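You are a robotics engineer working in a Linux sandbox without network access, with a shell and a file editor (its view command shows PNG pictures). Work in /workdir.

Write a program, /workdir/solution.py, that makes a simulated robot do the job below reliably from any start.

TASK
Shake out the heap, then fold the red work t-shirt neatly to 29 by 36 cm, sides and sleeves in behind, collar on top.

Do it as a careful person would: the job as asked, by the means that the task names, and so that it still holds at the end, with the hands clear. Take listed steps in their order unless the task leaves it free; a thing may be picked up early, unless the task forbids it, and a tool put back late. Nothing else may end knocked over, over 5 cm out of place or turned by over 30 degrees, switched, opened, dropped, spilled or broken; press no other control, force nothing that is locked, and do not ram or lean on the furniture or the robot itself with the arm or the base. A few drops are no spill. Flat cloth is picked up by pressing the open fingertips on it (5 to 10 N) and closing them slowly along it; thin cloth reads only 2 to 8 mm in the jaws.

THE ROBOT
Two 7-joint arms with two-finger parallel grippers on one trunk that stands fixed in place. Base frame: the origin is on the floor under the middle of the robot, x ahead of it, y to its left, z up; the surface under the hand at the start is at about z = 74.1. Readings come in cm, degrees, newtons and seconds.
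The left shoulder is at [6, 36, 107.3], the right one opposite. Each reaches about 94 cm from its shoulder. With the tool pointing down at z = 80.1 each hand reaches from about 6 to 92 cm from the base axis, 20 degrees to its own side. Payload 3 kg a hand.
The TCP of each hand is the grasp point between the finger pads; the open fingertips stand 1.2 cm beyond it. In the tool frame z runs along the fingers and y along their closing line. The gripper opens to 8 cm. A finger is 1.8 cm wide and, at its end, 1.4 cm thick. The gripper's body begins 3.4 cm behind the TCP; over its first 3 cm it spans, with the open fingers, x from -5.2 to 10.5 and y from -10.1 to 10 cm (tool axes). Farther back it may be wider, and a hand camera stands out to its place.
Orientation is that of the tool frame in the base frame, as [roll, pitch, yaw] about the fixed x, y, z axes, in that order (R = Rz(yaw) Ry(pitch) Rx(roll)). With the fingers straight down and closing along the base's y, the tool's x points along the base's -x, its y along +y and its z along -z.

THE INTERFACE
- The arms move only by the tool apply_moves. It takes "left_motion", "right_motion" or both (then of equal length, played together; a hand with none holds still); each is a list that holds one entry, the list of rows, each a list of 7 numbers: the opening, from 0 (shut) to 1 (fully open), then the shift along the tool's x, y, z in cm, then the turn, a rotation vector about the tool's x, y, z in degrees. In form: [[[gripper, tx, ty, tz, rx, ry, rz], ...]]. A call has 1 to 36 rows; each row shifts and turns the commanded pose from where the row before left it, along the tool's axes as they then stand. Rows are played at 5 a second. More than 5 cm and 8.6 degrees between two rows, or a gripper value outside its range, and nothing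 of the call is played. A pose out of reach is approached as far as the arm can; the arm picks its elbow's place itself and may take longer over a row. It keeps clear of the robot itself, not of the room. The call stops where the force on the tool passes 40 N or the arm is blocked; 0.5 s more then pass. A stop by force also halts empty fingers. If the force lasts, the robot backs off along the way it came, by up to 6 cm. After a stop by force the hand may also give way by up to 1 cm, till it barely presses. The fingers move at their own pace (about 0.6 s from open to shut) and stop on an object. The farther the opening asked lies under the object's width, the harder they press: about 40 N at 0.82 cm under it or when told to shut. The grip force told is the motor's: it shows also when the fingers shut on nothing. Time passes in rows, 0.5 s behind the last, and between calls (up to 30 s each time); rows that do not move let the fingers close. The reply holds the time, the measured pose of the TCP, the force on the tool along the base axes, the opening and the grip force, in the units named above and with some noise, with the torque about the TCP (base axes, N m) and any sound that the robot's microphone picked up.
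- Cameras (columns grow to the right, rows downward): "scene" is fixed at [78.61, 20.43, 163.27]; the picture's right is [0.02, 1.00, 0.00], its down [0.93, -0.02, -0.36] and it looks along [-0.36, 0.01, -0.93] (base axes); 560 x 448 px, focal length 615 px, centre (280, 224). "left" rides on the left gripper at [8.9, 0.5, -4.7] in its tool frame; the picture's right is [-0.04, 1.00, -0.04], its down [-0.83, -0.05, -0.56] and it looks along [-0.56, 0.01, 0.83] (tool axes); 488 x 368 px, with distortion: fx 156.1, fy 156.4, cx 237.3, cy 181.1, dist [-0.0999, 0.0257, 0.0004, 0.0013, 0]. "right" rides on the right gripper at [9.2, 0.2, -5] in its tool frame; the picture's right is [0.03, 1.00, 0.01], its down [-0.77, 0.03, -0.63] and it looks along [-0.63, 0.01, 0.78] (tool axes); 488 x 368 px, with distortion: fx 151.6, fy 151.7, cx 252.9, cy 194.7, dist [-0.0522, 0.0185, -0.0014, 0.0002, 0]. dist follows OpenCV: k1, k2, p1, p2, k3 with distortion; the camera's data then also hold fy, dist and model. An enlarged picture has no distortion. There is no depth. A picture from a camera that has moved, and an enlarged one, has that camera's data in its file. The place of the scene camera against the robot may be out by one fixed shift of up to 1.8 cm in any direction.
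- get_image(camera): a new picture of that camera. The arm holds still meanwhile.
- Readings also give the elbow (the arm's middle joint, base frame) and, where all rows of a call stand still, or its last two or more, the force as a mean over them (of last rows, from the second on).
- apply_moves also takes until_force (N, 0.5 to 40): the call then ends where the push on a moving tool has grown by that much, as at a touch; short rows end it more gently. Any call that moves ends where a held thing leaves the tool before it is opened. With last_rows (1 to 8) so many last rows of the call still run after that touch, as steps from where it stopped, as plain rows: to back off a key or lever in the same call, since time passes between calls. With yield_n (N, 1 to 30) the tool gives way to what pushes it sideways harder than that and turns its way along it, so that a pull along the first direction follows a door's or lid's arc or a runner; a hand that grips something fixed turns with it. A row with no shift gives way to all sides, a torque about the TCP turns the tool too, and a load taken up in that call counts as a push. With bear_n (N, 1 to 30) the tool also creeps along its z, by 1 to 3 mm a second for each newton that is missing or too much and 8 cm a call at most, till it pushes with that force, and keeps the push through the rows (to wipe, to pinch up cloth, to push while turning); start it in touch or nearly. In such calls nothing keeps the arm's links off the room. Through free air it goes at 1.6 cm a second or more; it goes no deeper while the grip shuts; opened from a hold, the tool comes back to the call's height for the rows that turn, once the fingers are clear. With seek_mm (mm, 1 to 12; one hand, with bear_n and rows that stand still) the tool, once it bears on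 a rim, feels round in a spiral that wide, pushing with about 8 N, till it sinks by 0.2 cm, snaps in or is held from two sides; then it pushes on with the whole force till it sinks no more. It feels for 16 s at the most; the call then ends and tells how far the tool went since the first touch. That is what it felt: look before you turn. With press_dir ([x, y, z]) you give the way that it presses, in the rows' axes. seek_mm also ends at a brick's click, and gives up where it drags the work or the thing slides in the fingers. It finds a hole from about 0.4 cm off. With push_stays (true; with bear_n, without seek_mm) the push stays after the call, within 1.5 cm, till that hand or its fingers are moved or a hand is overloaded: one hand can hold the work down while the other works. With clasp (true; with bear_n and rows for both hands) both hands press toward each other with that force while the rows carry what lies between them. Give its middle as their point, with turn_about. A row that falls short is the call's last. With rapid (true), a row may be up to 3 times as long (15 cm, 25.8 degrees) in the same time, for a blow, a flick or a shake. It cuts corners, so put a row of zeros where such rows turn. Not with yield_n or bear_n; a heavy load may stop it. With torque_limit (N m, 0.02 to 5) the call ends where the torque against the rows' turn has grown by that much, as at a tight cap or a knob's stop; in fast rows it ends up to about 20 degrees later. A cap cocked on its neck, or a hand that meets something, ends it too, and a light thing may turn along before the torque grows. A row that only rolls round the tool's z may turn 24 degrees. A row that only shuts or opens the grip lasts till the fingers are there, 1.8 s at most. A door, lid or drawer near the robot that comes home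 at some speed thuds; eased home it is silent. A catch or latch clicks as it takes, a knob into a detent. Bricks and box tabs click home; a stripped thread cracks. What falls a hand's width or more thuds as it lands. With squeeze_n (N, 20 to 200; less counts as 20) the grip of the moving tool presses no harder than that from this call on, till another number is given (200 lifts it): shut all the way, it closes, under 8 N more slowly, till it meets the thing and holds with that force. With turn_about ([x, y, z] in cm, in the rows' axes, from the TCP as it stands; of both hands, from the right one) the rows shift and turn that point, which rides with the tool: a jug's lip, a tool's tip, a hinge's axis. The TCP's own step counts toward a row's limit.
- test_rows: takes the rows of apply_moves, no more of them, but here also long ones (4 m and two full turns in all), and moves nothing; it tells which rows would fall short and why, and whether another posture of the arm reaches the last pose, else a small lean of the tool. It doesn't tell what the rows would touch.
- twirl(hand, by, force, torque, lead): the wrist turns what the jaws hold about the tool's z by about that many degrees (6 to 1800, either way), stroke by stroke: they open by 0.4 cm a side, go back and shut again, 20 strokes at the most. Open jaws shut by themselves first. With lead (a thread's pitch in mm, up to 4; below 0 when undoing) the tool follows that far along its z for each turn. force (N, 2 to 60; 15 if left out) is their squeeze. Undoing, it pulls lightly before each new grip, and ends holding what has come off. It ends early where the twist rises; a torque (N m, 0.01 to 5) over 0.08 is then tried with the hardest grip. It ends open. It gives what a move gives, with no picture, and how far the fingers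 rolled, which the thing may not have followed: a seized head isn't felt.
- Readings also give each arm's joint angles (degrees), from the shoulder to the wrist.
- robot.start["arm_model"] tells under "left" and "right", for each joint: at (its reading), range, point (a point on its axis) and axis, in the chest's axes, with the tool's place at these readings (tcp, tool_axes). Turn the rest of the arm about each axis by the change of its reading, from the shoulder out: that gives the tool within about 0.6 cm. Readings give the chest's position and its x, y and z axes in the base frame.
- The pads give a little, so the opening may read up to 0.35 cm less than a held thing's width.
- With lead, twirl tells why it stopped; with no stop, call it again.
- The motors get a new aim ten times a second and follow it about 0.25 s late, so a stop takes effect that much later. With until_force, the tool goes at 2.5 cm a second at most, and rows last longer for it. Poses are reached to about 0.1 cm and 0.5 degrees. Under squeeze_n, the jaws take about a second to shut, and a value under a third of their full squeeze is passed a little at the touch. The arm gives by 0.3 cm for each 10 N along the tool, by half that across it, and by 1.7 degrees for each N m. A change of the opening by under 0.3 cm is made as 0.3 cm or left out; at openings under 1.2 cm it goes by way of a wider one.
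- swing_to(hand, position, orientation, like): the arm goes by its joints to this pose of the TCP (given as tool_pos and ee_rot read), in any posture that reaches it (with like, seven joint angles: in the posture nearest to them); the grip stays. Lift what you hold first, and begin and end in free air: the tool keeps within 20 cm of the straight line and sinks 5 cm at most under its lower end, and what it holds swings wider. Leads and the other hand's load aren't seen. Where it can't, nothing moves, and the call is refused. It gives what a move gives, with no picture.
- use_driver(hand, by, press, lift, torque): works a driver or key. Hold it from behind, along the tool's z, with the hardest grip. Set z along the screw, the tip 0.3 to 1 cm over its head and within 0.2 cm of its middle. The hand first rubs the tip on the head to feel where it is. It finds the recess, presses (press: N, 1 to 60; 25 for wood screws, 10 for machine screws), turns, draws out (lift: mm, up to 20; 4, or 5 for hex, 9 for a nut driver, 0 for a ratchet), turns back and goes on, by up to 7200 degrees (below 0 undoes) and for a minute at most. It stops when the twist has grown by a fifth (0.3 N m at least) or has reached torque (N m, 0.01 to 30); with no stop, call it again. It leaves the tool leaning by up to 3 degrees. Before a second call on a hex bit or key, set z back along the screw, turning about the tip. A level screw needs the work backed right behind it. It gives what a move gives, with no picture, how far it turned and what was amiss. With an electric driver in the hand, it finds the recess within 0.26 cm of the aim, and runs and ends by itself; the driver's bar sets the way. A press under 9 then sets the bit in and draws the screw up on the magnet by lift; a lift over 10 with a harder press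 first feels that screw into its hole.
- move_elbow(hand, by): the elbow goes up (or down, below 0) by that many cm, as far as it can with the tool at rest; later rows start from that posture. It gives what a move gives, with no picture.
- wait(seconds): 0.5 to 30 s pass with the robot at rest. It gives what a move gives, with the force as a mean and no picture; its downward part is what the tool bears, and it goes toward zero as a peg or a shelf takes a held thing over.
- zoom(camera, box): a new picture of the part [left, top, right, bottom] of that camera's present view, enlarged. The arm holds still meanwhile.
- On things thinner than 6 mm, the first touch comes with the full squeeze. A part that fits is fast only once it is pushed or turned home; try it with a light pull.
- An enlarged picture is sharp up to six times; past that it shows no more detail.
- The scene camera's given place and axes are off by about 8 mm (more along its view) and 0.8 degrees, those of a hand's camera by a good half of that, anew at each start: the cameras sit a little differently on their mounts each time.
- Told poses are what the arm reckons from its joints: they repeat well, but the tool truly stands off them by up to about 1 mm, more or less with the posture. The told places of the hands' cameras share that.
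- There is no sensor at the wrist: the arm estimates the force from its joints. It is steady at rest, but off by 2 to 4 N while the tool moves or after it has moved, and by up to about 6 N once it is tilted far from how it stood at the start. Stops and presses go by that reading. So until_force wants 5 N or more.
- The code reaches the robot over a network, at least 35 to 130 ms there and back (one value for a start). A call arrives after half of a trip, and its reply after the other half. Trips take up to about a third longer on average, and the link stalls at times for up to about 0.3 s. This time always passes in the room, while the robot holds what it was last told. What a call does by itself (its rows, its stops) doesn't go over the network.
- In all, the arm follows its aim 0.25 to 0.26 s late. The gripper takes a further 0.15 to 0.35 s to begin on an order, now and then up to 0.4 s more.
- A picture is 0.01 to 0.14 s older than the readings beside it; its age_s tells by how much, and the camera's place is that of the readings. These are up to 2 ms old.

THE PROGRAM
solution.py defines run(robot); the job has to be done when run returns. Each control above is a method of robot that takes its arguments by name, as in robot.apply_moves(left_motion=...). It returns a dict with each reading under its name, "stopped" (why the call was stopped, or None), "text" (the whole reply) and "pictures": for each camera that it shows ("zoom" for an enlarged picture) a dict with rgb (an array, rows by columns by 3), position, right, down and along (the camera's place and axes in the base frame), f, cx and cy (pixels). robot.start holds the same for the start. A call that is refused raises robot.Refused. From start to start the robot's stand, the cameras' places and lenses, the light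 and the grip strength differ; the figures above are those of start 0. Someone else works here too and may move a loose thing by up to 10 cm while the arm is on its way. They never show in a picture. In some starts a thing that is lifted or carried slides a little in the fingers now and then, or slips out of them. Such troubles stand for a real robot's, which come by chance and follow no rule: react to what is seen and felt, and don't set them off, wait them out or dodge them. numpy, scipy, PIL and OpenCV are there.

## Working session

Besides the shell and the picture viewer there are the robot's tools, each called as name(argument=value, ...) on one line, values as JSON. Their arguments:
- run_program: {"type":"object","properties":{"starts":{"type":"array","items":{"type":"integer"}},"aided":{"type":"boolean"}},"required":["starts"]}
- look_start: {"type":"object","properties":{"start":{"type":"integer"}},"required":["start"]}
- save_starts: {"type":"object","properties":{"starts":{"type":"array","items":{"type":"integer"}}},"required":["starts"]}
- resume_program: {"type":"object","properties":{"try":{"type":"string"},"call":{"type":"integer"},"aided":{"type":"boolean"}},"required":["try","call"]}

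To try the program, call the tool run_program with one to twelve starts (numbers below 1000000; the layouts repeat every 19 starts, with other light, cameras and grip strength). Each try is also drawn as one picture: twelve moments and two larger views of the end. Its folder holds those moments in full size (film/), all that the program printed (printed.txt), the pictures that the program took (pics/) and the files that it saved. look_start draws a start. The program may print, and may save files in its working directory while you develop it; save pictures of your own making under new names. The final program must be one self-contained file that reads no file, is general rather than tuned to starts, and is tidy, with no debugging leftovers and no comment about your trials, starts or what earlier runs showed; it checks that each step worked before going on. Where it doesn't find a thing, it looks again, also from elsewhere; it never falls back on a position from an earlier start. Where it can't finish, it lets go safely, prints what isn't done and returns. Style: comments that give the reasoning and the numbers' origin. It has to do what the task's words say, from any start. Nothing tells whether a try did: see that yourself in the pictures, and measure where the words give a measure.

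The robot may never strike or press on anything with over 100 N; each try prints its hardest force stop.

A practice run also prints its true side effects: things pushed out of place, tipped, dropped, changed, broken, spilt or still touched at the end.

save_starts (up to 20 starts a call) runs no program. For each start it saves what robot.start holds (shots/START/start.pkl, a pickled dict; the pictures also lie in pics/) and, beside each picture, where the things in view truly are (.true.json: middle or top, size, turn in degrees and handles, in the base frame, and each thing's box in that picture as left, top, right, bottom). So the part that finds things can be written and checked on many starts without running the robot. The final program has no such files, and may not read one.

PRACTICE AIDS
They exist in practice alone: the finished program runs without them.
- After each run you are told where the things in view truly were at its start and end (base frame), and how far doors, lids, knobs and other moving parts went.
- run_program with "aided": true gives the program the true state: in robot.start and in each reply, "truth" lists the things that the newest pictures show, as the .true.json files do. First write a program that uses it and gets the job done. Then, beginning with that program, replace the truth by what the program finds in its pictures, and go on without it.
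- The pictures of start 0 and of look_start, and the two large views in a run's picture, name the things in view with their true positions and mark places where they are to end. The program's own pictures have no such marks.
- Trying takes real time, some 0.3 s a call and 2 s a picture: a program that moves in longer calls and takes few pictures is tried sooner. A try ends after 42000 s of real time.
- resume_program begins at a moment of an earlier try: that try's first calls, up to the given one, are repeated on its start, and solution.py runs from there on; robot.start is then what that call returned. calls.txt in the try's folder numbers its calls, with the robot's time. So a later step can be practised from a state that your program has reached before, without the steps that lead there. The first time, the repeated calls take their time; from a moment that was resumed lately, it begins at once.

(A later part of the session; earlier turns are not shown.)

View /workdir/view/a.png

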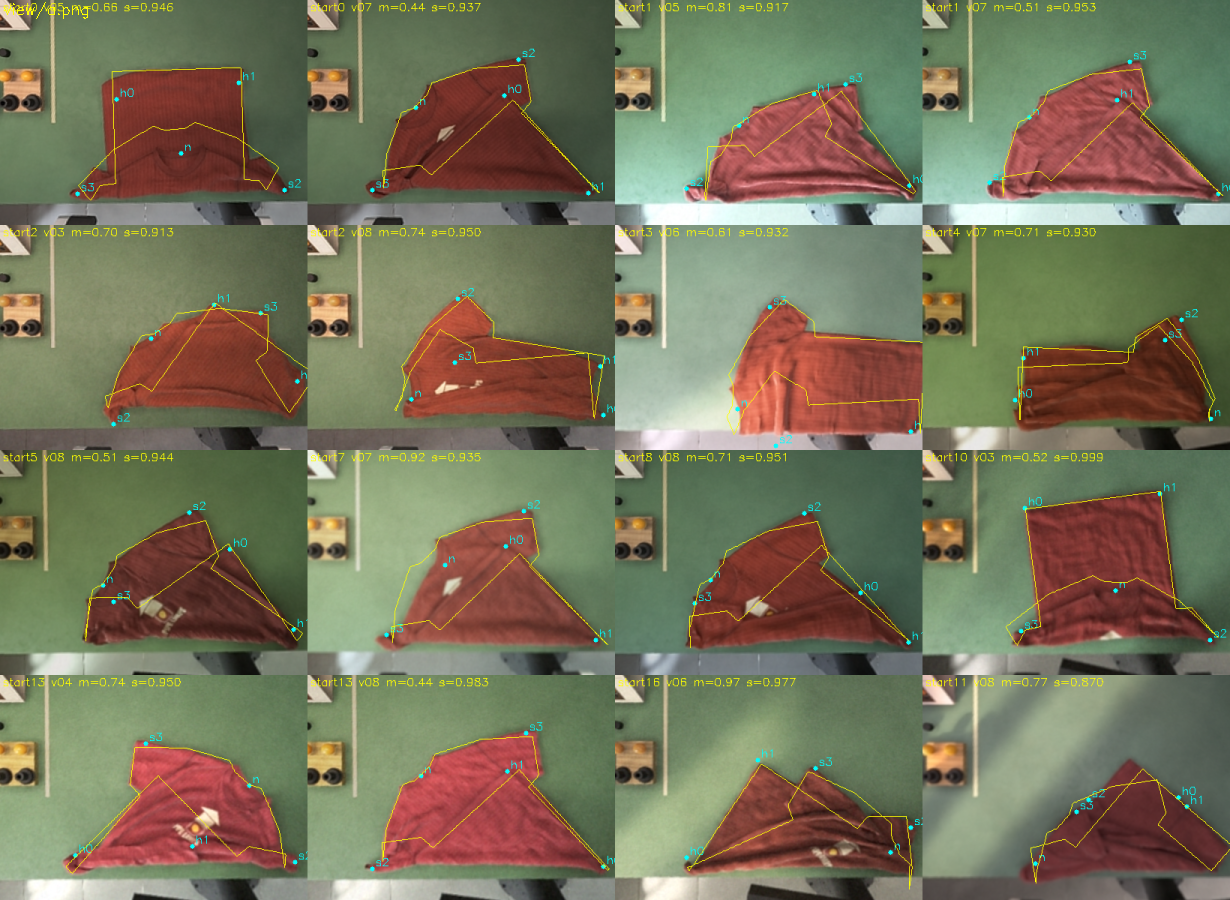

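```bash
cd /workdir && ls && cat build.sh && wc -l src/*.py && cat src/a_core.py
```

```text
__pycache__
build.sh
exp
pics
runs
shots
solution.py
src
start0
tools
view
#!/bin/sh
cd /workdir && cat src/a_core.py src/b_eyes.py src/c_shirt.py src/d_job.py "$@" src/z_debug.py > solution.py && python -m py_compile solution.py
  255 src/a_core.py
  115 src/b_eyes.py
  108 src/c_shirt.py
  395 src/d_job.py
   69 src/z_debug.py
  942 total
import cv2
import numpy as np
from scipy import ndimage, optimize
from scipy.spatial.transform import Rotation

HANDS = ("left", "right")
SHOULDER = {"left": np.array([6.0, 36.0, 107.3]), "right": np.array([6.0, -36.0, 107.3])}
NOMINAL_TOP = 74.1      # told height of the table; the true one is felt at the start
TIP = 1.2               # the fingertips stand this far beyond the TCP
JAW = 8.0               # full opening
PX = 4.0                # pixels per cm in the top views


class Mishap(Exception):
    """A step went wrong: the hands let go, and a new look decides how to go on."""


# ---------------------------------------------------------------- geometry

def turn(axis, degrees):
    return Rotation.from_euler(axis, degrees, degrees=True).as_matrix()


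def unit(v):
    return np.asarray(v, float) / max(np.linalg.norm(v), 1e-9)


def heading(v):
    return float(np.degrees(np.arctan2(v[1], v[0])))


def along(degrees):
    return np.array([np.cos(np.radians(degrees)), np.sin(np.radians(degrees))])


def wrap(degrees, period=360.0):
    return (degrees + period / 2) % period - period / 2


def tool(yaw=0.0, lean=0.0, toward=None):
    """Tool axes: fingers down, closing across the heading `yaw`, the camera behind them,
    and then the fingertips swung out by `lean` toward a heading (`yaw` if none is given)."""
    toward = yaw if toward is None else toward
    return turn("z", toward) @ turn("y", -lean) @ turn("z", yaw - toward) @ np.diag([-1.0, 1.0, -1.0])


class Frame:
    """Axes of the table: origin at the front right corner of its top, x into its depth,
    y along its front edge to the left, z up. All planning is done in these axes."""

    def __init__(self, origin, yaw):
        self.origin, self.axes = np.array(origin, float), turn("z", yaw)

    def to_base(self, p):
        return np.asarray(p, float) @ self.axes.T + self.origin

    def from_base(self, p):
        return (np.asarray(p, float) - self.origin) @ self.axes


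# ---------------------------------------------------------------- pictures

def project(camera, points):
    """Pixels of base-frame points; points that the lens can't show land outside the picture."""
    d = np.asarray(points, float) - camera["position"]
    depth = np.maximum(d @ camera["along"], 1e-3)
    x, y = d @ camera["right"] / depth, d @ camera["down"] / depth
    r2 = np.minimum(x * x + y * y, 9.0)
    k1, k2, p1, p2, k3 = (0,) * 5 if camera.get("dist") is None else camera["dist"]
    radial = 1 + k1 * r2 + k2 * r2 ** 2 + k3 * r2 ** 3
    x, y = (x * radial + 2 * p1 * x * y + p2 * (r2 + 2 * x * x),
            y * radial + p1 * (r2 + 2 * y * y) + 2 * p2 * x * y)
    pixels = np.stack([camera["cx"] + camera["f"] * x - 0.5,
                       camera["cy"] + camera.get("fy", camera["f"]) * y - 0.5], -1)
    pixels[r2 >= 9.0] = -100
    return pixels


def sample(picture, points):
    """The picture's colours at a grid of base-frame points, and which of them it shows."""
    pixels = project(picture, points).astype(np.float32)
    rows, columns = picture["rgb"].shape[:2]
    seen = (pixels >= 0).all(-1) & (pixels[..., 0] <= columns - 1) & (pixels[..., 1] <= rows - 1)
    rgb = cv2.remap(np.ascontiguousarray(picture["rgb"]), pixels[..., 0], pixels[..., 1], cv2.INTER_LINEAR,
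                    borderMode=cv2.BORDER_REPLICATE)
    return rgb, seen


def chroma(rgb):
    """Redness and greenness as log ratios: shade drops out, and a colour cast is a mere offset."""
    log = np.log(cv2.GaussianBlur(rgb.astype(np.float32), (0, 0), 0.8) + 4.0)
    return np.stack([log[..., 0] - log[..., 1], log[..., 1] - (log[..., 0] + log[..., 2]) / 2], -1)


def disc(radius_cm):
    size = 2 * int(round(radius_cm * PX)) + 1
    return cv2.getStructuringElement(cv2.MORPH_ELLIPSE, (size, size))


def morph(mask, operation, radius_cm):
    return cv2.morphologyEx(mask.astype(np.uint8), operation, disc(radius_cm)) > 0


def signed_distance(mask):
    """Distance to the mask's outline in cm: above 0 inside, below 0 outside."""
    return np.where(mask, ndimage.distance_transform_edt(mask) - 0.5, 0.5 - ndimage.distance_transform_edt(~mask)) / PX


def largest(mask, weight=None):
    """The connected part of a mask with the most pixels (or the most weight)."""
    labels, count = ndimage.label(mask)
    if count == 0:
        return mask
    sums = ndimage.sum(mask if weight is None else weight, labels, np.arange(1, count + 1))
    return labels == 1 + np.argmax(sums)


class Grid:
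    """A raster over a plane, PX cells to the cm: rows along the first axis, columns along the second."""

    def __init__(self, low, high):
        self.low = np.array(low, float)
        self.x, self.y = np.meshgrid(*(np.arange(a, b, 1 / PX) for a, b in zip(low, high)), indexing="ij")
        self.shape = self.x.shape

    def level(self, z):
        return np.stack([self.x, self.y, np.full(self.shape, float(z))], -1)

    def points(self, mask):
        return np.argwhere(mask) / PX + self.low

    def at(self, image, points):
        cells = (np.asarray(points, float).reshape(-1, 2) - self.low) * PX
        return ndimage.map_coordinates(image, cells.T, output=float, order=1, mode="nearest")

    def outline(self, mask):
        contours, _ = cv2.findContours(mask.astype(np.uint8), cv2.RETR_EXTERNAL, cv2.CHAIN_APPROX_NONE)
        return max(contours, key=len)[:, 0, ::-1] / PX + self.low

    def fill(self, polygon):
        cells = np.round((np.asarray(polygon) - self.low)[:, ::-1] * PX).astype(np.int32)
        return cv2.fillPoly(np.zeros(self.shape, np.uint8), [cells], 1) > 0


# ---------------------------------------------------------------- arms

class Arms:
    """Moves the hands through poses given in the table's axes."""

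    def __init__(self, robot):
        self.robot, self.state = robot, robot.start
        self.frame = Frame([0, 0, NOMINAL_TOP], 0.0)
        self.opening = {hand: JAW for hand in HANDS}
        self.aims = {}      # commanded poses in the base frame, where known: rows count from these

    def call(self, name, **arguments):
        reply = getattr(self.robot, name)(**arguments)
        self.state = {**self.state, **reply}        # a one-handed call tells of that hand alone
        return reply

    def position(self, hand):
        return self.frame.from_base(self.state[hand + "_tool_pos"])

    def axes(self, hand):
        return self.frame.axes.T @ turn("xyz", self.state[hand + "_ee_rot"])

    def aim(self, hand):
        """The pose that the hand is told to hold. After a stop, that is the measured one."""
        if hand not in self.aims:
            return self.position(hand), self.axes(hand)
        return self.frame.from_base(self.aims[hand][0]), self.frame.axes.T @ self.aims[hand][1]

    def gap(self, hand):
        return self.state[hand + "_finger_gap"]

    def shoulder(self, hand):
        return self.frame.from_base(SHOULDER[hand])

    def outward(self, hand, point):
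        """Heading from the hand's shoulder to a point."""
        return heading(np.asarray(point)[:2] - self.shoulder(hand)[:2])

    def spare_reach(self, hand, point, axes):
        """How many cm the arm has left at a pose. From arm_model: the wrist lies 20.7 cm behind the
        TCP and 8.8 cm to the side, and 71.9 cm from the shoulder when the arm is quite straight."""
        d = np.asarray(point) - 20.7 * axes[:, 2] - self.shoulder(hand)
        axial = d @ axes[:, 2]
        return 70.0 - np.hypot(axial, np.linalg.norm(d - axial * axes[:, 2]) - 8.8)

    def track(self, waypoints, step):
        """One pose a row for each hand named. A waypoint maps a hand to a dict with any of
        at, axes and opening; it may also set its own step (cm a row) and least number of rows."""
        now = {hand: dict(zip(("at", "axes"), self.aim(hand)), opening=self.opening[hand])
               for hand in HANDS if any(hand in waypoint for waypoint in waypoints)}
        poses = {hand: [] for hand in now}
        for waypoint in waypoints:
            goal = {hand: {**now[hand], **waypoint.get(hand, {})} for hand in now}
            shift = {hand: np.asarray(goal[hand]["at"], float) - now[hand]["at"] for hand in now}
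            spin = {hand: Rotation.from_matrix(now[hand]["axes"].T @ goal[hand]["axes"]).as_rotvec() for hand in now}
            # The interface allows 8.6 degrees for each 5 cm of a row: a radian weighs as 34 cm.
            length = max(max(np.linalg.norm(shift[hand]), 34 * np.linalg.norm(spin[hand])) for hand in now)
            count = max(waypoint.get("rows", 1), int(np.ceil(length / waypoint.get("step", step))))
            for hand in now:
                poses[hand] += [(now[hand]["at"] + shift[hand] * k / count,
                                 now[hand]["axes"] @ Rotation.from_rotvec(spin[hand] * k / count).as_matrix(),
                                 goal[hand]["opening"]) for k in range(1, count + 1)]
            now = goal
        return poses

    def rows(self, hand, poses):
        (at, axes), rows = self.aim(hand), []
        for next_at, next_axes, opening in poses:
            spin = Rotation.from_matrix(axes.T @ next_axes).as_rotvec(degrees=True)
            rows.append(np.round([opening / JAW, *(axes.T @ (next_at - at)), *spin], 4).tolist())
            at, axes = next_at, next_axes
        return rows

    def play(self, *waypoints, step=4.8, **options):
        """Plays the waypoints, 36 rows a call. Returns why they ended early, or None."""
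        poses = self.track(waypoints, step)
        for first in range(0, len(next(iter(poses.values()))), 36):
            part = {hand: poses[hand][first:first + 36] for hand in poses}
            rows = {hand: self.rows(hand, part[hand]) for hand in part}
            table = np.concatenate(list(rows.values()))
            rapid = (np.linalg.norm(table[:, 1:4], axis=1).max() > 4.99
                     or np.linalg.norm(table[:, 4:], axis=1).max() > 8.55)
            reply = self.call("apply_moves", **{hand + "_motion": [rows[hand]] for hand in rows},
                              **options, **({"rapid": True} if rapid else {}))
            # A row out of reach ends a two-handed call without a stop.
            short = any(np.linalg.norm(part[hand][-1][0] - self.position(hand)) > 1.5 for hand in part)
            for hand in part:
                at, axes, self.opening[hand] = part[hand][-1]
                self.aims[hand] = self.frame.to_base(at), self.frame.axes @ axes
                if short or reply["stopped"]:
                    del self.aims[hand]
            if short or reply["stopped"]:
                return reply["stopped"] or "a hand fell short of its aim"
        return None

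    def move(self, *waypoints, **options):
        """Plays waypoints that have to be reached."""
        why = self.play(*waypoints, **options)
        if why:
            raise Mishap(why)

    def swing(self, hand, at, axes):
        """Takes an empty hand to a pose by its joints, into the plain elbow-up posture.
        That also undoes whatever the elbow has drifted to during earlier rows."""
        at, axes = self.frame.to_base(at), self.frame.axes @ axes
        outward = heading(at - SHOULDER[hand])
        sign = -1 if hand == "left" else 1          # the arms are mirror images
        roll = wrap(-sign * (heading(axes[:, 1]) - 90 - outward) + 45) - 45     # its range is -209 to 119
        self.call("swing_to", hand=hand, position=at.tolist(), like=[sign * outward, 0, 0, 110, 0, 60, roll],
                  orientation=Rotation.from_matrix(axes).as_euler("xyz", degrees=True).tolist())
        self.aims[hand] = at, axes
```

```bash
cd /workdir && cat src/d_job.py src/z_debug.py
```

```text
# ---------------------------------------------------------------- handling cloth

PINCH = 4.5         # opening for a pinch: it gathers a pleat half as high, about the length of the pads
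HOLDING = 0.08      # least gap that tells of cloth in the jaws: empty they read 0.0, two layers 0.35
RAPID = 14.5        # cm a row for shakes; the interface allows 15


def tip(view, direction, near=None, inset=3.0):
    """Where to pinch the cloth's outermost point in a direction (within 7 cm of a place, if one
    is given), and the heading from that point into the cloth."""
    points = view.points if near is None else view.points[np.linalg.norm(view.points - near, axis=1) < 7]
    if len(points) == 0:
        raise Mishap("there is no cloth where a corner should lie")
    end = points[np.argmax(points @ direction)]
    inward = unit(view.points[np.linalg.norm(view.points - end, axis=1) < 7].mean(0) - end)
    return end + inset * inward, heading(inward)


def rim(view, near, inset=2.5):
    """The point nearest to a place that lies just so far inside the cloth's outline."""
    points = view.grid.points(np.abs(view.depth - inset) < 0.2)
    return points[np.argmin(np.linalg.norm(points - near, axis=1))]


def floor(axes):
    """Height of the TCP when the fingertips, 1.8 cm wide, just touch the table."""
    return TIP * abs(axes[2, 2]) + 0.9 * abs(axes[2, 0])


class Hands:
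    """Pinching, carrying and letting go of cloth."""

    def __init__(self, arms, eyes):
        self.arms, self.eyes = arms, eyes

    def grip_axes(self, hand, point, yaw):
        """Tool axes for a pinch that closes across the heading yaw, or None if the point is out of reach.
        Far out the tool has to lean, by 20 degrees at most for its camera's sake, and so to turn outward."""
        out = self.arms.outward(hand, point)
        for lean, share in ((0, 1), (5, 1), (10, 1), (15, 1), (20, 1), (20, 0.6), (20, 0.3), (20, 0)):
            axes = tool(out + share * wrap(yaw - out, 180), lean)
            if min(point) > 1 and self.arms.spare_reach(hand, [*point, TIP], axes) > 0:
                return axes
        return None

    def carry(self, hand, point, yaw=None):
        """The pose in which a hand holds cloth at a point: the higher and farther, the more it leans out."""
        out = self.arms.outward(hand, point)
        yaw = out if yaw is None else yaw
        for lean in np.arange(np.clip(point[2] - 28, 0, 75), 91, 5):
            if self.arms.spare_reach(hand, point, tool(yaw, lean, out)) > 1.5:
                break
        return dict(at=np.array(point, float), axes=tool(yaw, lean, out))

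    def both(self, points, yaws={}, **pace):
        return {**{hand: self.carry(hand, point, yaws.get(hand)) for hand, point in points.items()}, **pace}

    def yaws(self):
        return {hand: heading(self.arms.axes(hand)[:, 1]) - 90 for hand in HANDS}

    def reaches(self, points):
        return all(self.arms.spare_reach(hand, point, self.carry(hand, point)["axes"]) > 1 for hand, point in points.items())

    def pinch(self, grips, opening=PINCH):
        """Presses the open fingertips on the cloth and closes them along it. grips: hand -> (point, yaw)."""
        arms = self.arms
        axes = {hand: self.grip_axes(hand, *grips[hand]) for hand in grips}
        if any(a is None for a in axes.values()):
            raise Mishap("a place to pinch is out of reach")

        def above(hand, distance):
            return np.array([*grips[hand][0], floor(axes[hand])]) - distance * axes[hand][:, 2]

        for hand in sorted(grips, reverse=True):
            arms.swing(hand, self.clear_of(hand, above(hand, 9)), axes[hand])
        arms.move({hand: dict(at=above(hand, 9), opening=opening) for hand in grips})
        arms.play({hand: dict(at=above(hand, 0.9)) for hand in grips})
        # The arm gives 0.3 cm for 10 N, so aiming at the table presses flat cloth with about 7 N.
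        if arms.play({hand: dict(at=above(hand, 0.03)) for hand in grips}, step=0.3, until_force=9):
            for hand in grips:
                arms.play({hand: dict(at=above(hand, max(arms.position(hand)[2] - floor(axes[hand]) - 0.3, 0.03)))})
        # Fingers that close on the bare table chatter hard; where they came down beside the cloth, they hover.
        bare = [hand for hand in grips if arms.position(hand)[2] < floor(axes[hand]) + 0.11]
        if bare:
            arms.play({hand: dict(at=above(hand, 0.18)) for hand in bare})
        # A row that only closes would wait for the fingers; a hair of motion keeps them going evenly.
        for _ in range(2):
            steps = enumerate(np.linspace(min(arms.gap(hand) for hand in grips), 0, 7)[1:], 1)
            if not arms.play(*({hand: dict(at=arms.aim(hand)[0] + [0.01 * k, 0, 0], opening=gap) for hand in grips} for k, gap in steps), {"rows": 1}):
                break
        self.check_hold(grips)

    def clear_of(self, hand, point):
        """A place well over the cloth near a point, at a distance from the shoulder that suits the arm."""
        shoulder = self.arms.shoulder(hand)[:2]
        return np.array([*(shoulder + unit(point[:2] - shoulder) * np.clip(np.linalg.norm(point[:2] - shoulder), 38, 72)), 22])

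    def check_hold(self, hands):
        for hand in hands:
            if self.arms.gap(hand) < HOLDING:
                raise Mishap(f"the {hand} hand holds no cloth")

    def release(self, hands):
        """Opens the fingers where they are and lifts them clear."""
        arms = self.arms
        arms.play({hand: dict(opening=PINCH) for hand in hands})
        arms.play({hand: dict(at=arms.position(hand) - 5 * arms.axes(hand)[:, 2]) for hand in hands},
                  {**{hand: dict(at=self.clear_of(hand, arms.position(hand)) - [0, 0, 7]) for hand in hands}, "step": 8})

    def shake(self, pose):
        """Waypoints for two quick jerks down and up again; each pauses for a row, or its corner would be cut."""
        return [{**{hand: dict(at=pose[hand]["at"] - [0, 0, drop]) for hand in HANDS if hand in pose}, "step": RAPID}
                for drop in (12, 12, 0, 0, 12, 12, 0, 0)]


def drape(ends, ahead, out, height):
    return {hand: np.array([*(end + out * ahead), height]) for hand, end in ends.items()}


# ---------------------------------------------------------------- the job

WIDTH, LENGTH = 29.0, 36.0
LOW = 2.2       # height of the TCP when cloth is dragged or put down


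def shoulder_point(across):
    return np.array([across, np.interp(abs(across), HALF[5:2:-1, 0], HALF[5:2:-1, 1]) - 2.8])


class Job:
    def __init__(self, robot):
        self.arms = Arms(robot)
        self.eyes = Eyes(self.arms)
        self.hands = Hands(self.arms, self.eyes)
        self.opened = False     # whether it has lain spread out
        self.folds = 0

    def park(self):
        frame = self.arms.frame
        if np.linalg.norm(frame.to_base(self.arms.position("right")) - [40, -52, 112]) > 2:
            self.arms.swing("right", frame.from_base([40, -52, 112]), frame.axes.T @ tool(80, 62))

    def look(self):
        self.park()
        self.arms.swing("left", [31, 48, 64], tool(180, 22, 0))
        return self.eyes.top_view()

    def prepare(self):
        arms = self.arms
        self.park()
        arms.swing("left", [60, 27, 66], tool(180, 22, 0))
        if not self.eyes.survey():
            raise Mishap("no shirt")
        spot = [16, 80]
        arms.swing("left", [*spot, 22], tool(0))
        arms.move({"left": dict(at=[*spot, 3.5])})
        arms.play({"left": dict(at=[*spot, -1.5])}, step=0.3, until_force=6)
        arms.frame.origin[2] += arms.position("left")[2] - TIP
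        arms.move({"left": dict(at=[*spot, 22])})
        log("TABLE", np.round(arms.frame.origin, 2).tolist(), heading(arms.frame.axes[:, 0]), self.eyes.deep, self.eyes.clutter)

    def rope(self, point, yaw):
        """Shakes the shirt out from one pinch and lays it along the table."""
        arms, hands = self.arms, self.hands
        hands.pinch({"left": (point, yaw)})
        shoulder = arms.shoulder("left")
        top = np.array([24, max(shoulder[1] - np.sqrt(max(61 ** 2 - (24 - shoulder[0]) ** 2, 0)), 14), 92])
        pose = hands.both({"left": top}, step=10)
        start = arms.position("left")
        arms.move({"left": dict(at=start + [0, 0, 4])}, hands.both({"left": [*(0.4 * start + 0.6 * top)[:2], 45]}, step=10),
                  pose, *hands.shake(pose))
        hands.check_hold(["left"])
        hanging = self.eyes.hanging("right", "left")
        length = np.clip(top[2] - hanging[:, 2].min(), 35, 82) if len(hanging) else 70
        run = min(length, 110 - top[1])
        log("  HANG", top, "L", round(length, 1))
        arms.move(hands.both({"left": [*top[:2], length]}), hands.both({"left": [16, top[1] + run + 1, 4]}), step=8)
        hands.check_hold(["left"])
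        return length

    def lay(self, right, direction, span, depth, yaws={}):
        """Lifts the shirt between both hands, draws it taut, shakes it and drags it onto the table from far back."""
        arms, hands = self.arms, self.hands
        ahead = along(heading(direction) - 90)

        def hung(out, height):
            return drape({"right": right, "left": right + span * direction}, ahead, out, height)
        back = 22 - right[0]
        arms.move({hand: dict(at=arms.position(hand) - 4 * arms.axes(hand)[:, 2]) for hand in HANDS},
                  hands.both(hung(back, 30), yaws, step=8), hands.both(hung(back, depth + 10), yaws, step=9))
        hands.check_hold(HANDS)
        pull = np.array([*direction, 0]) * (82 - span) / 2
        arms.play({"left": dict(at=arms.aim("left")[0] + pull), "right": dict(at=arms.aim("right")[0] - pull)}, step=0.5, until_force=6)
        taut = np.linalg.norm(arms.position("left") - arms.position("right"))
        log("  TAUT", round(span, 1), round(taut, 1))
        span = max(span, taut - 2)
        pose = hands.both(hung(back, depth + 10), yaws)
        out = next((out for out in range(int(depth) + 6, 30, -2)
                    if hands.reaches(hung(out, depth + 4)) and hands.reaches(hung(out, depth - 12))), 30)
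        log("  FLING", back, out)
        arms.move(pose, *hands.shake(pose), hands.both(hung(out, depth + 4), yaws, step=11.5), hands.both(hung(out, depth - 12), yaws, step=8.5),
                  hands.both(hung(10, 7), yaws, step=7), hands.both(hung(0, LOW), yaws, step=3))
        hands.check_hold(HANDS)
        hands.release(HANDS)

    def stretch(self):
        """Takes the rope's tail with the right hand and lays the shirt out between the two grips."""
        arms = self.arms
        arms.swing("right", [14, 16, 42], tool(45))
        view = self.eyes.top_view("right", Grid((-12, -12), (60, 80)))
        grip = tip(view, np.array([0, -1.0]), inset=2.5)
        mark(view, [grip[0]])
        self.hands.pinch({"right": grip})
        self.lay(np.array([4.0, 12.0]), along(90), np.linalg.norm(arms.position("left") - arms.position("right")), 52)

    def exposed(self, view, layout, point):
        """Whether a point of the pattern lies on seen cloth, with no other part of the shirt over or under it."""
        flat = layout.spread(point)
        twin = layout.to_pattern(layout.mirror(flat))
        alone = PATTERN_GRID.at(PATTERN_DEPTH, twin)[0] < -3 or np.linalg.norm(twin - point) < 12
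        return alone and view.grid.at(view.depth, layout.place(point))[0] > -2

    def corner_grip(self, view, layout, corner, inset=3.0):
        """Pinch point and heading at the seen corner nearest to one of the pattern."""
        place = layout.place(corner)
        distances = np.linalg.norm(view.points - place, axis=1)
        return tip(view, unit(place - view.points[distances < distances.min() + 14].mean(0)), place, inset)

    def side_grips(self, view, layout, fold):
        """Grips on the hem (right hand) and the shoulder (left hand) of one side, or None."""
        for side in (1, -1):
            hem = np.array([side * WIDTH / 2, 2.5] if fold else [side * (HEM[0] - 2), 2])
            shoulder = shoulder_point(side * (WIDTH / 2 if fold else 20))
            if not (self.exposed(view, layout, hem) and self.exposed(view, layout, shoulder)):
                continue
            left = rim(view, layout.place(shoulder))
            right, yaw = (rim(view, layout.place(hem)), None) if fold else self.corner_grip(view, layout, [side * HEM[0], 0])
            line = heading(left - right)
            grips = {"left": (left, line), "right": (right, line if fold else yaw)}
            if (52 < np.linalg.norm(left - right) < 70 and 20 < line < 130
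                    and all(self.hands.grip_axes(hand, *grips[hand]) is not None for hand in HANDS)):
                return grips
        return None

    def loose_grip(self, view, layout):
        """Where to pick the shirt up for a shake: by a sleeve if one can be told, else by the thinnest tip."""
        options = []
        if layout.misfit < 0.9 and view.area > 1500:
            for side in sorted((1, -1), key=lambda side: -layout.place(shoulder_point(28 * side))[0]):
                if self.exposed(view, layout, shoulder_point(29 * side)):
                    options.append((rim(view, layout.place(shoulder_point(29 * side))), 0))
        if view.area > 1000:
            options.append(tip(view, along(0), inset=2.0))
        tips = [tip(view, along(angle), inset=2.5) for angle in range(0, 360, 10)]
        options += sorted(tips, key=lambda option: np.sum(np.linalg.norm(view.points - option[0], axis=1) < 9))
        for option in options:
            if self.hands.grip_axes("left", *option) is not None:
                return option
        raise Mishap("no part of the shirt is in reach")

    def far_fold(self, view, layout):
        arms, hands = self.arms, self.hands
        side = max(([1, 1], [-1, 1]), key=lambda side: layout.place(np.multiply(SLEEVE, side))[0])
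        grips = {"left": self.corner_grip(view, layout, np.multiply(SLEEVE, side), 3.5),
                 "right": self.corner_grip(view, layout, np.multiply(HEM, side), 2.5)}
        mark(view, [g[0] for g in grips.values()])
        hands.pinch(grips, 4.0)
        waypoints = []
        for angle in range(30, 181, 30):
            waypoint = {}
            for hand, (end, _) in grips.items():
                radius = layout.beyond(end) - WIDTH
                at = [*(end - layout.normal * radius * (1 - along(angle)[0])), LOW + 0.4 + 0.7 * radius * along(angle)[1]]
                first = Rotation.from_matrix(arms.axes(hand))
                last = Rotation.from_matrix(tool(arms.outward(hand, at), 20))
                waypoint[hand] = dict(at=at, axes=(first * Rotation.from_rotvec((first.inv() * last).as_rotvec() * angle / 180)).as_matrix())
            waypoints.append(waypoint)
        arms.move(*waypoints, step=4.8)
        hands.check_hold(HANDS)
        hands.release(HANDS)

    def end_grips(self, view, inset):
        """Grips on both corners of the folded shirt's right end, and the way along it to the left."""
        middle, axis, width, length = box(view)
        across = along(heading(axis) - 90)
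        grips = {}
        for hand, side in (("left", 1), ("right", -1)):
            line = middle + side * (width / 2 - 3.5) * across
            lane = view.points[np.abs((view.points - line) @ across) < 1]
            grips[hand] = line + axis * (np.min((lane - line) @ axis) + inset), heading(across)
        mark(view, [g[0] for g in grips.values()])
        return grips, axis, length

    def half_fold(self, view):
        arms, hands = self.arms, self.hands
        grips, axis, length = self.end_grips(view, 1.8)
        hands.pinch(grips, 3.5)
        ends, yaws = {hand: grips[hand][0] for hand in HANDS}, hands.yaws()
        travel = 2 * (length - LENGTH - 1.8)
        slide = next(s for s in range(10, 40) if np.linalg.norm(ends["right"] + (travel - s) * axis - arms.shoulder("right")[:2]) < 77)
        log("  SLIDE", slide)
        arms.move(*(hands.both(drape(ends, axis, run, height), yaws) for run, height in ((-3, 4), (-slide, 6))), step=4)
        arms.move(*(hands.both(drape(ends, axis, run - slide, height), yaws) for run, height in ((12, 12), (travel - 16, 12), (travel - 4, 6), (travel, LOW + 0.6))))
        hands.check_hold(HANDS)
        hands.release(HANDS)

    def turn_over(self, view):
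        arms, hands = self.arms, self.hands
        grips, axis, length = self.end_grips(view, 2.0)
        hands.pinch(grips)
        ends, yaws = {hand: grips[hand][0] for hand in HANDS}, hands.yaws()
        back = 7 - min(end[1] for end in ends.values())
        arms.move(*(hands.both(drape(ends, axis, run, height), yaws) for run, height in ((0, 5), (back / 2, length - 6), (back, length + 3))), step=6)
        arms.move(*(hands.both(drape(ends, axis, back + run, height), yaws) for run, height in ((length - 2, 6), (length + 6, LOW + 0.6))))
        hands.check_hold(HANDS)
        hands.release(HANDS)

    def step(self):
        """Looks at the shirt and does what comes next. Returns True when the job is done."""
        view = self.look()
        folds, self.folds = self.folds, 0
        log("  BOX", folds, *box(view)[:2], np.array(box(view)[2:]), "fill", round(view.area / np.prod(box(view)[2:]), 2))
        if folds == 4:
            return True
        if folds >= 2:
            log("ACT", "half_fold" if folds == 2 else "turn_over")
            (self.half_fold if folds == 2 else self.turn_over)(view)
            self.folds = folds + 1
            return False
        layout = fit_layout(view)
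        mark(view, layout.place(resample(PATTERN, 0.5)), (255, 255, 0), line=True)
        face_up = view.pale.sum() > 30 * PX ** 2
        known = layout.misfit < 1.0 and view.area > 1500
        log("  FIT", layout.parameters, "misfit", round(layout.misfit, 2), "face_up", face_up)
        if folds == 1 and known and not face_up:
            log("ACT far_fold")
            self.far_fold(view, layout)
            self.folds = 2
            return False
        fold = bool(face_up and view.area > 2600)
        grips = self.side_grips(view, layout, fold) if known else None
        if grips is None:
            point, yaw = self.loose_grip(view, layout)
            mark(view, [point])
            log("ACT rope")
            if self.rope(point, yaw) > 60:
                log("ACT stretch")
                self.stretch()
            else:
                self.hands.release(["left"])
            return False
        mark(view, [g[0] for g in grips.values()])
        span = np.linalg.norm(grips["left"][0] - grips["right"][0])
        log("ACT side", "fold" if fold else "open", round(span, 1))
        self.hands.pinch(grips)
        right = np.array([4.5 if fold else min(4.5, self.arms.shoulder("right")[0] + 35), 11])
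        self.lay(right, unit([4.5, 73] - right), span - 2, 50 if fold else 56, self.hands.yaws() if fold else {})
        self.folds = int(fold)
        return False

    def let_go(self):
        """Lowers whatever the hands hold onto the free part of the table, and opens them."""
        arms, hands = self.arms, self.hands
        holding = [hand for hand in HANDS if HOLDING < arms.gap(hand) < 2 and arms.position(hand)[2] > 12]
        if holding:
            places = {"left": [22, 62, 8], "right": [18, 22, 8]}
            arms.play(hands.both({hand: [*places[hand][:2], max(arms.position(hand)[2], 45)] for hand in holding}),
                      hands.both({hand: places[hand] for hand in holding}), step=7)
        for hand in HANDS:
            if arms.gap(hand) < 3 or arms.position(hand)[2] < 12:
                hands.release([hand])


def box(view):
    """The smallest rectangle round the cloth: its middle, its axis along the table, its size across and along that."""
    middle, (a, b), angle = cv2.minAreaRect(view.grid.outline(view.cloth).astype(np.float32))
    if abs(wrap(angle, 180)) > 45:
        a, b, angle = b, a, angle - 90
    return np.array(middle), along(wrap(angle, 180) + 90), a, b


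def run(robot):
    job = Job(robot)
    job.prepare()
    for _ in range(12):
        try:
            if job.step():
                return
        except (Mishap, robot.Refused) as trouble:
            log("MISHAP", trouble)
            job.let_go()
        if _time.time() - _T0 > 2700 and job.folds == 0: break
    job.look()


# ================================================================ DEBUG (development only)
import time as _time, pickle as _pickle, traceback as _tb
_T0 = _time.time(); _LOG = None; _N = [0]; _TRUTH = [None]; _V = [0]; _ARMS = [None]
def log(*a):
    global _LOG
    if _LOG is None: _LOG = open("log.txt", "w")
    with np.printoptions(precision=1, suppress=True, linewidth=200):
        print(*a, file=_LOG, flush=True)
def _r(v): return np.round(np.asarray(v, float), 1).tolist()
_call = Arms.call
def _dcall(self, name, **kw):
    _ARMS[0] = self
    who = "/".join(f.name for f in _tb.extract_stack()[-6:-1] if not f.name.startswith(("_", "<")) and f.name not in ("run", "move", "colours"))
    try:
        rep = _call(self, name, **kw)
    except Exception as e:
        log("REFUSED", name, who, e); raise
    _N[0] += 1
    s = self.state
    opts = {k: v for k, v in kw.items() if not k.endswith("motion") and k not in ("position", "orientation", "like")}
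    n = [len(v[0]) for k, v in kw.items() if k.endswith("motion")]
    log(f"[{_N[0]}] {name} {who} {n} {opts} t={s['t']:.1f} real={_time.time()-_T0:.0f}", ("STOP " + rep["stopped"]) if rep.get("stopped") else "")
    extra = [l for l in rep["text"].split("\n") if not l.startswith(("t:", "left_", "right_", "chest", "left joints", "right joints", "stopped", "stops so far", "taken"))]
    if extra and name != "zoom": log("     TEXT", extra)
    if name in ("apply_moves", "swing_to", "wait"):
        for h in HANDS:
            if h + "_motion" in kw or kw.get("hand") == h:
                log("     ", h[0], _r(self.position(h)), "F", s[h + "_ft_force"], "gap", s[h + "_finger_gap"], "q", [int(q) for q in s[h + "_joint angles"]])
    for t in rep.get("truth", []) or []:
        if "shirt" in t["name"]:
            d = dict(c=_r(self.frame.from_base(t["own_corners"])), neck=_r(self.frame.from_base(t["neck"])), open=t["lies_open"], top=float(round(t["top_z"] - self.frame.origin[2], 1)),
                     **{k: v for k, v in t.items() if k not in ("own_corners", "neck", "lies_open", "top_z", "name", "box", "centre", "corners")})
            if d != _TRUTH[0]: log("      T", d)
            _TRUTH[0] = d
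    return rep
Arms.call = _dcall
_tv = Eyes.top_view
def _dtv(self, *a, **k):
    v = _tv(self, *a, **k); _V[0] += 1; v.name = f"v{_V[0]:02d}_c{_N[0]}"
    log("  VIEW", v.name, "area", round(v.area), "pale", round(v.pale.sum() / PX ** 2, 1))
    _pickle.dump(dict(low=v.grid.low, shape=v.grid.shape, rgb=cv2.imencode(".png", v.rgb)[1], cloth=np.packbits(v.cloth), pale=np.packbits(v.pale), truth=_TRUTH[0],
                      origin=self.arms.frame.origin, axes=self.arms.frame.axes, deep=self.deep, clutter=self.clutter, grey=self.grey), open(v.name + ".pkl", "wb"))
    v.im = v.rgb[..., ::-1].copy()
    cs, _ = cv2.findContours(v.cloth.astype(np.uint8), cv2.RETR_LIST, cv2.CHAIN_APPROX_NONE)
    cv2.drawContours(v.im, cs, -1, (0, 255, 255), 1)
    v.im = np.ascontiguousarray(v.im[::-1, ::-1])
    if _TRUTH[0]:
        for p, l in zip(_TRUTH[0]["c"] + [_TRUTH[0]["neck"]], ["h0", "h1", "s2", "s3", "n"]): mark(v, [p[:2]], (255, 255, 255), l)
    mark(v, [[self.deep, 0], [0, 0], [0, 130]], (255, 128, 0), line=True)
    mark(v, [[self.deep, self.clutter[1]], self.clutter, [self.clutter[0], 130]], (255, 128, 0), line=True)
    return v
Eyes.top_view = _dtv
def mark(v, pts, col=(255, 0, 255), label=None, line=False):
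    if not hasattr(v, "im"): return
    px = [(int(v.grid.shape[1] - 1 - (p[1] - v.grid.low[1]) * PX), int(v.grid.shape[0] - 1 - (p[0] - v.grid.low[0]) * PX)) for p in pts]
    if line: cv2.polylines(v.im, [np.array(px, np.int32)], False, col, 1)
    else:
        for p in px: cv2.circle(v.im, p, 3, col, -1)
    if label: cv2.putText(v.im, label, (px[0][0] + 4, px[0][1] - 4), 0, 0.5, col, 1)
    cv2.imwrite(v.name + ".jpg", v.im)
_run = run
def run(robot):
    try:
        _run(robot)
    except Exception:
        log(_tb.format_exc()); print(_tb.format_exc()[-400:])
    print("real", round(_time.time() - _T0))
```

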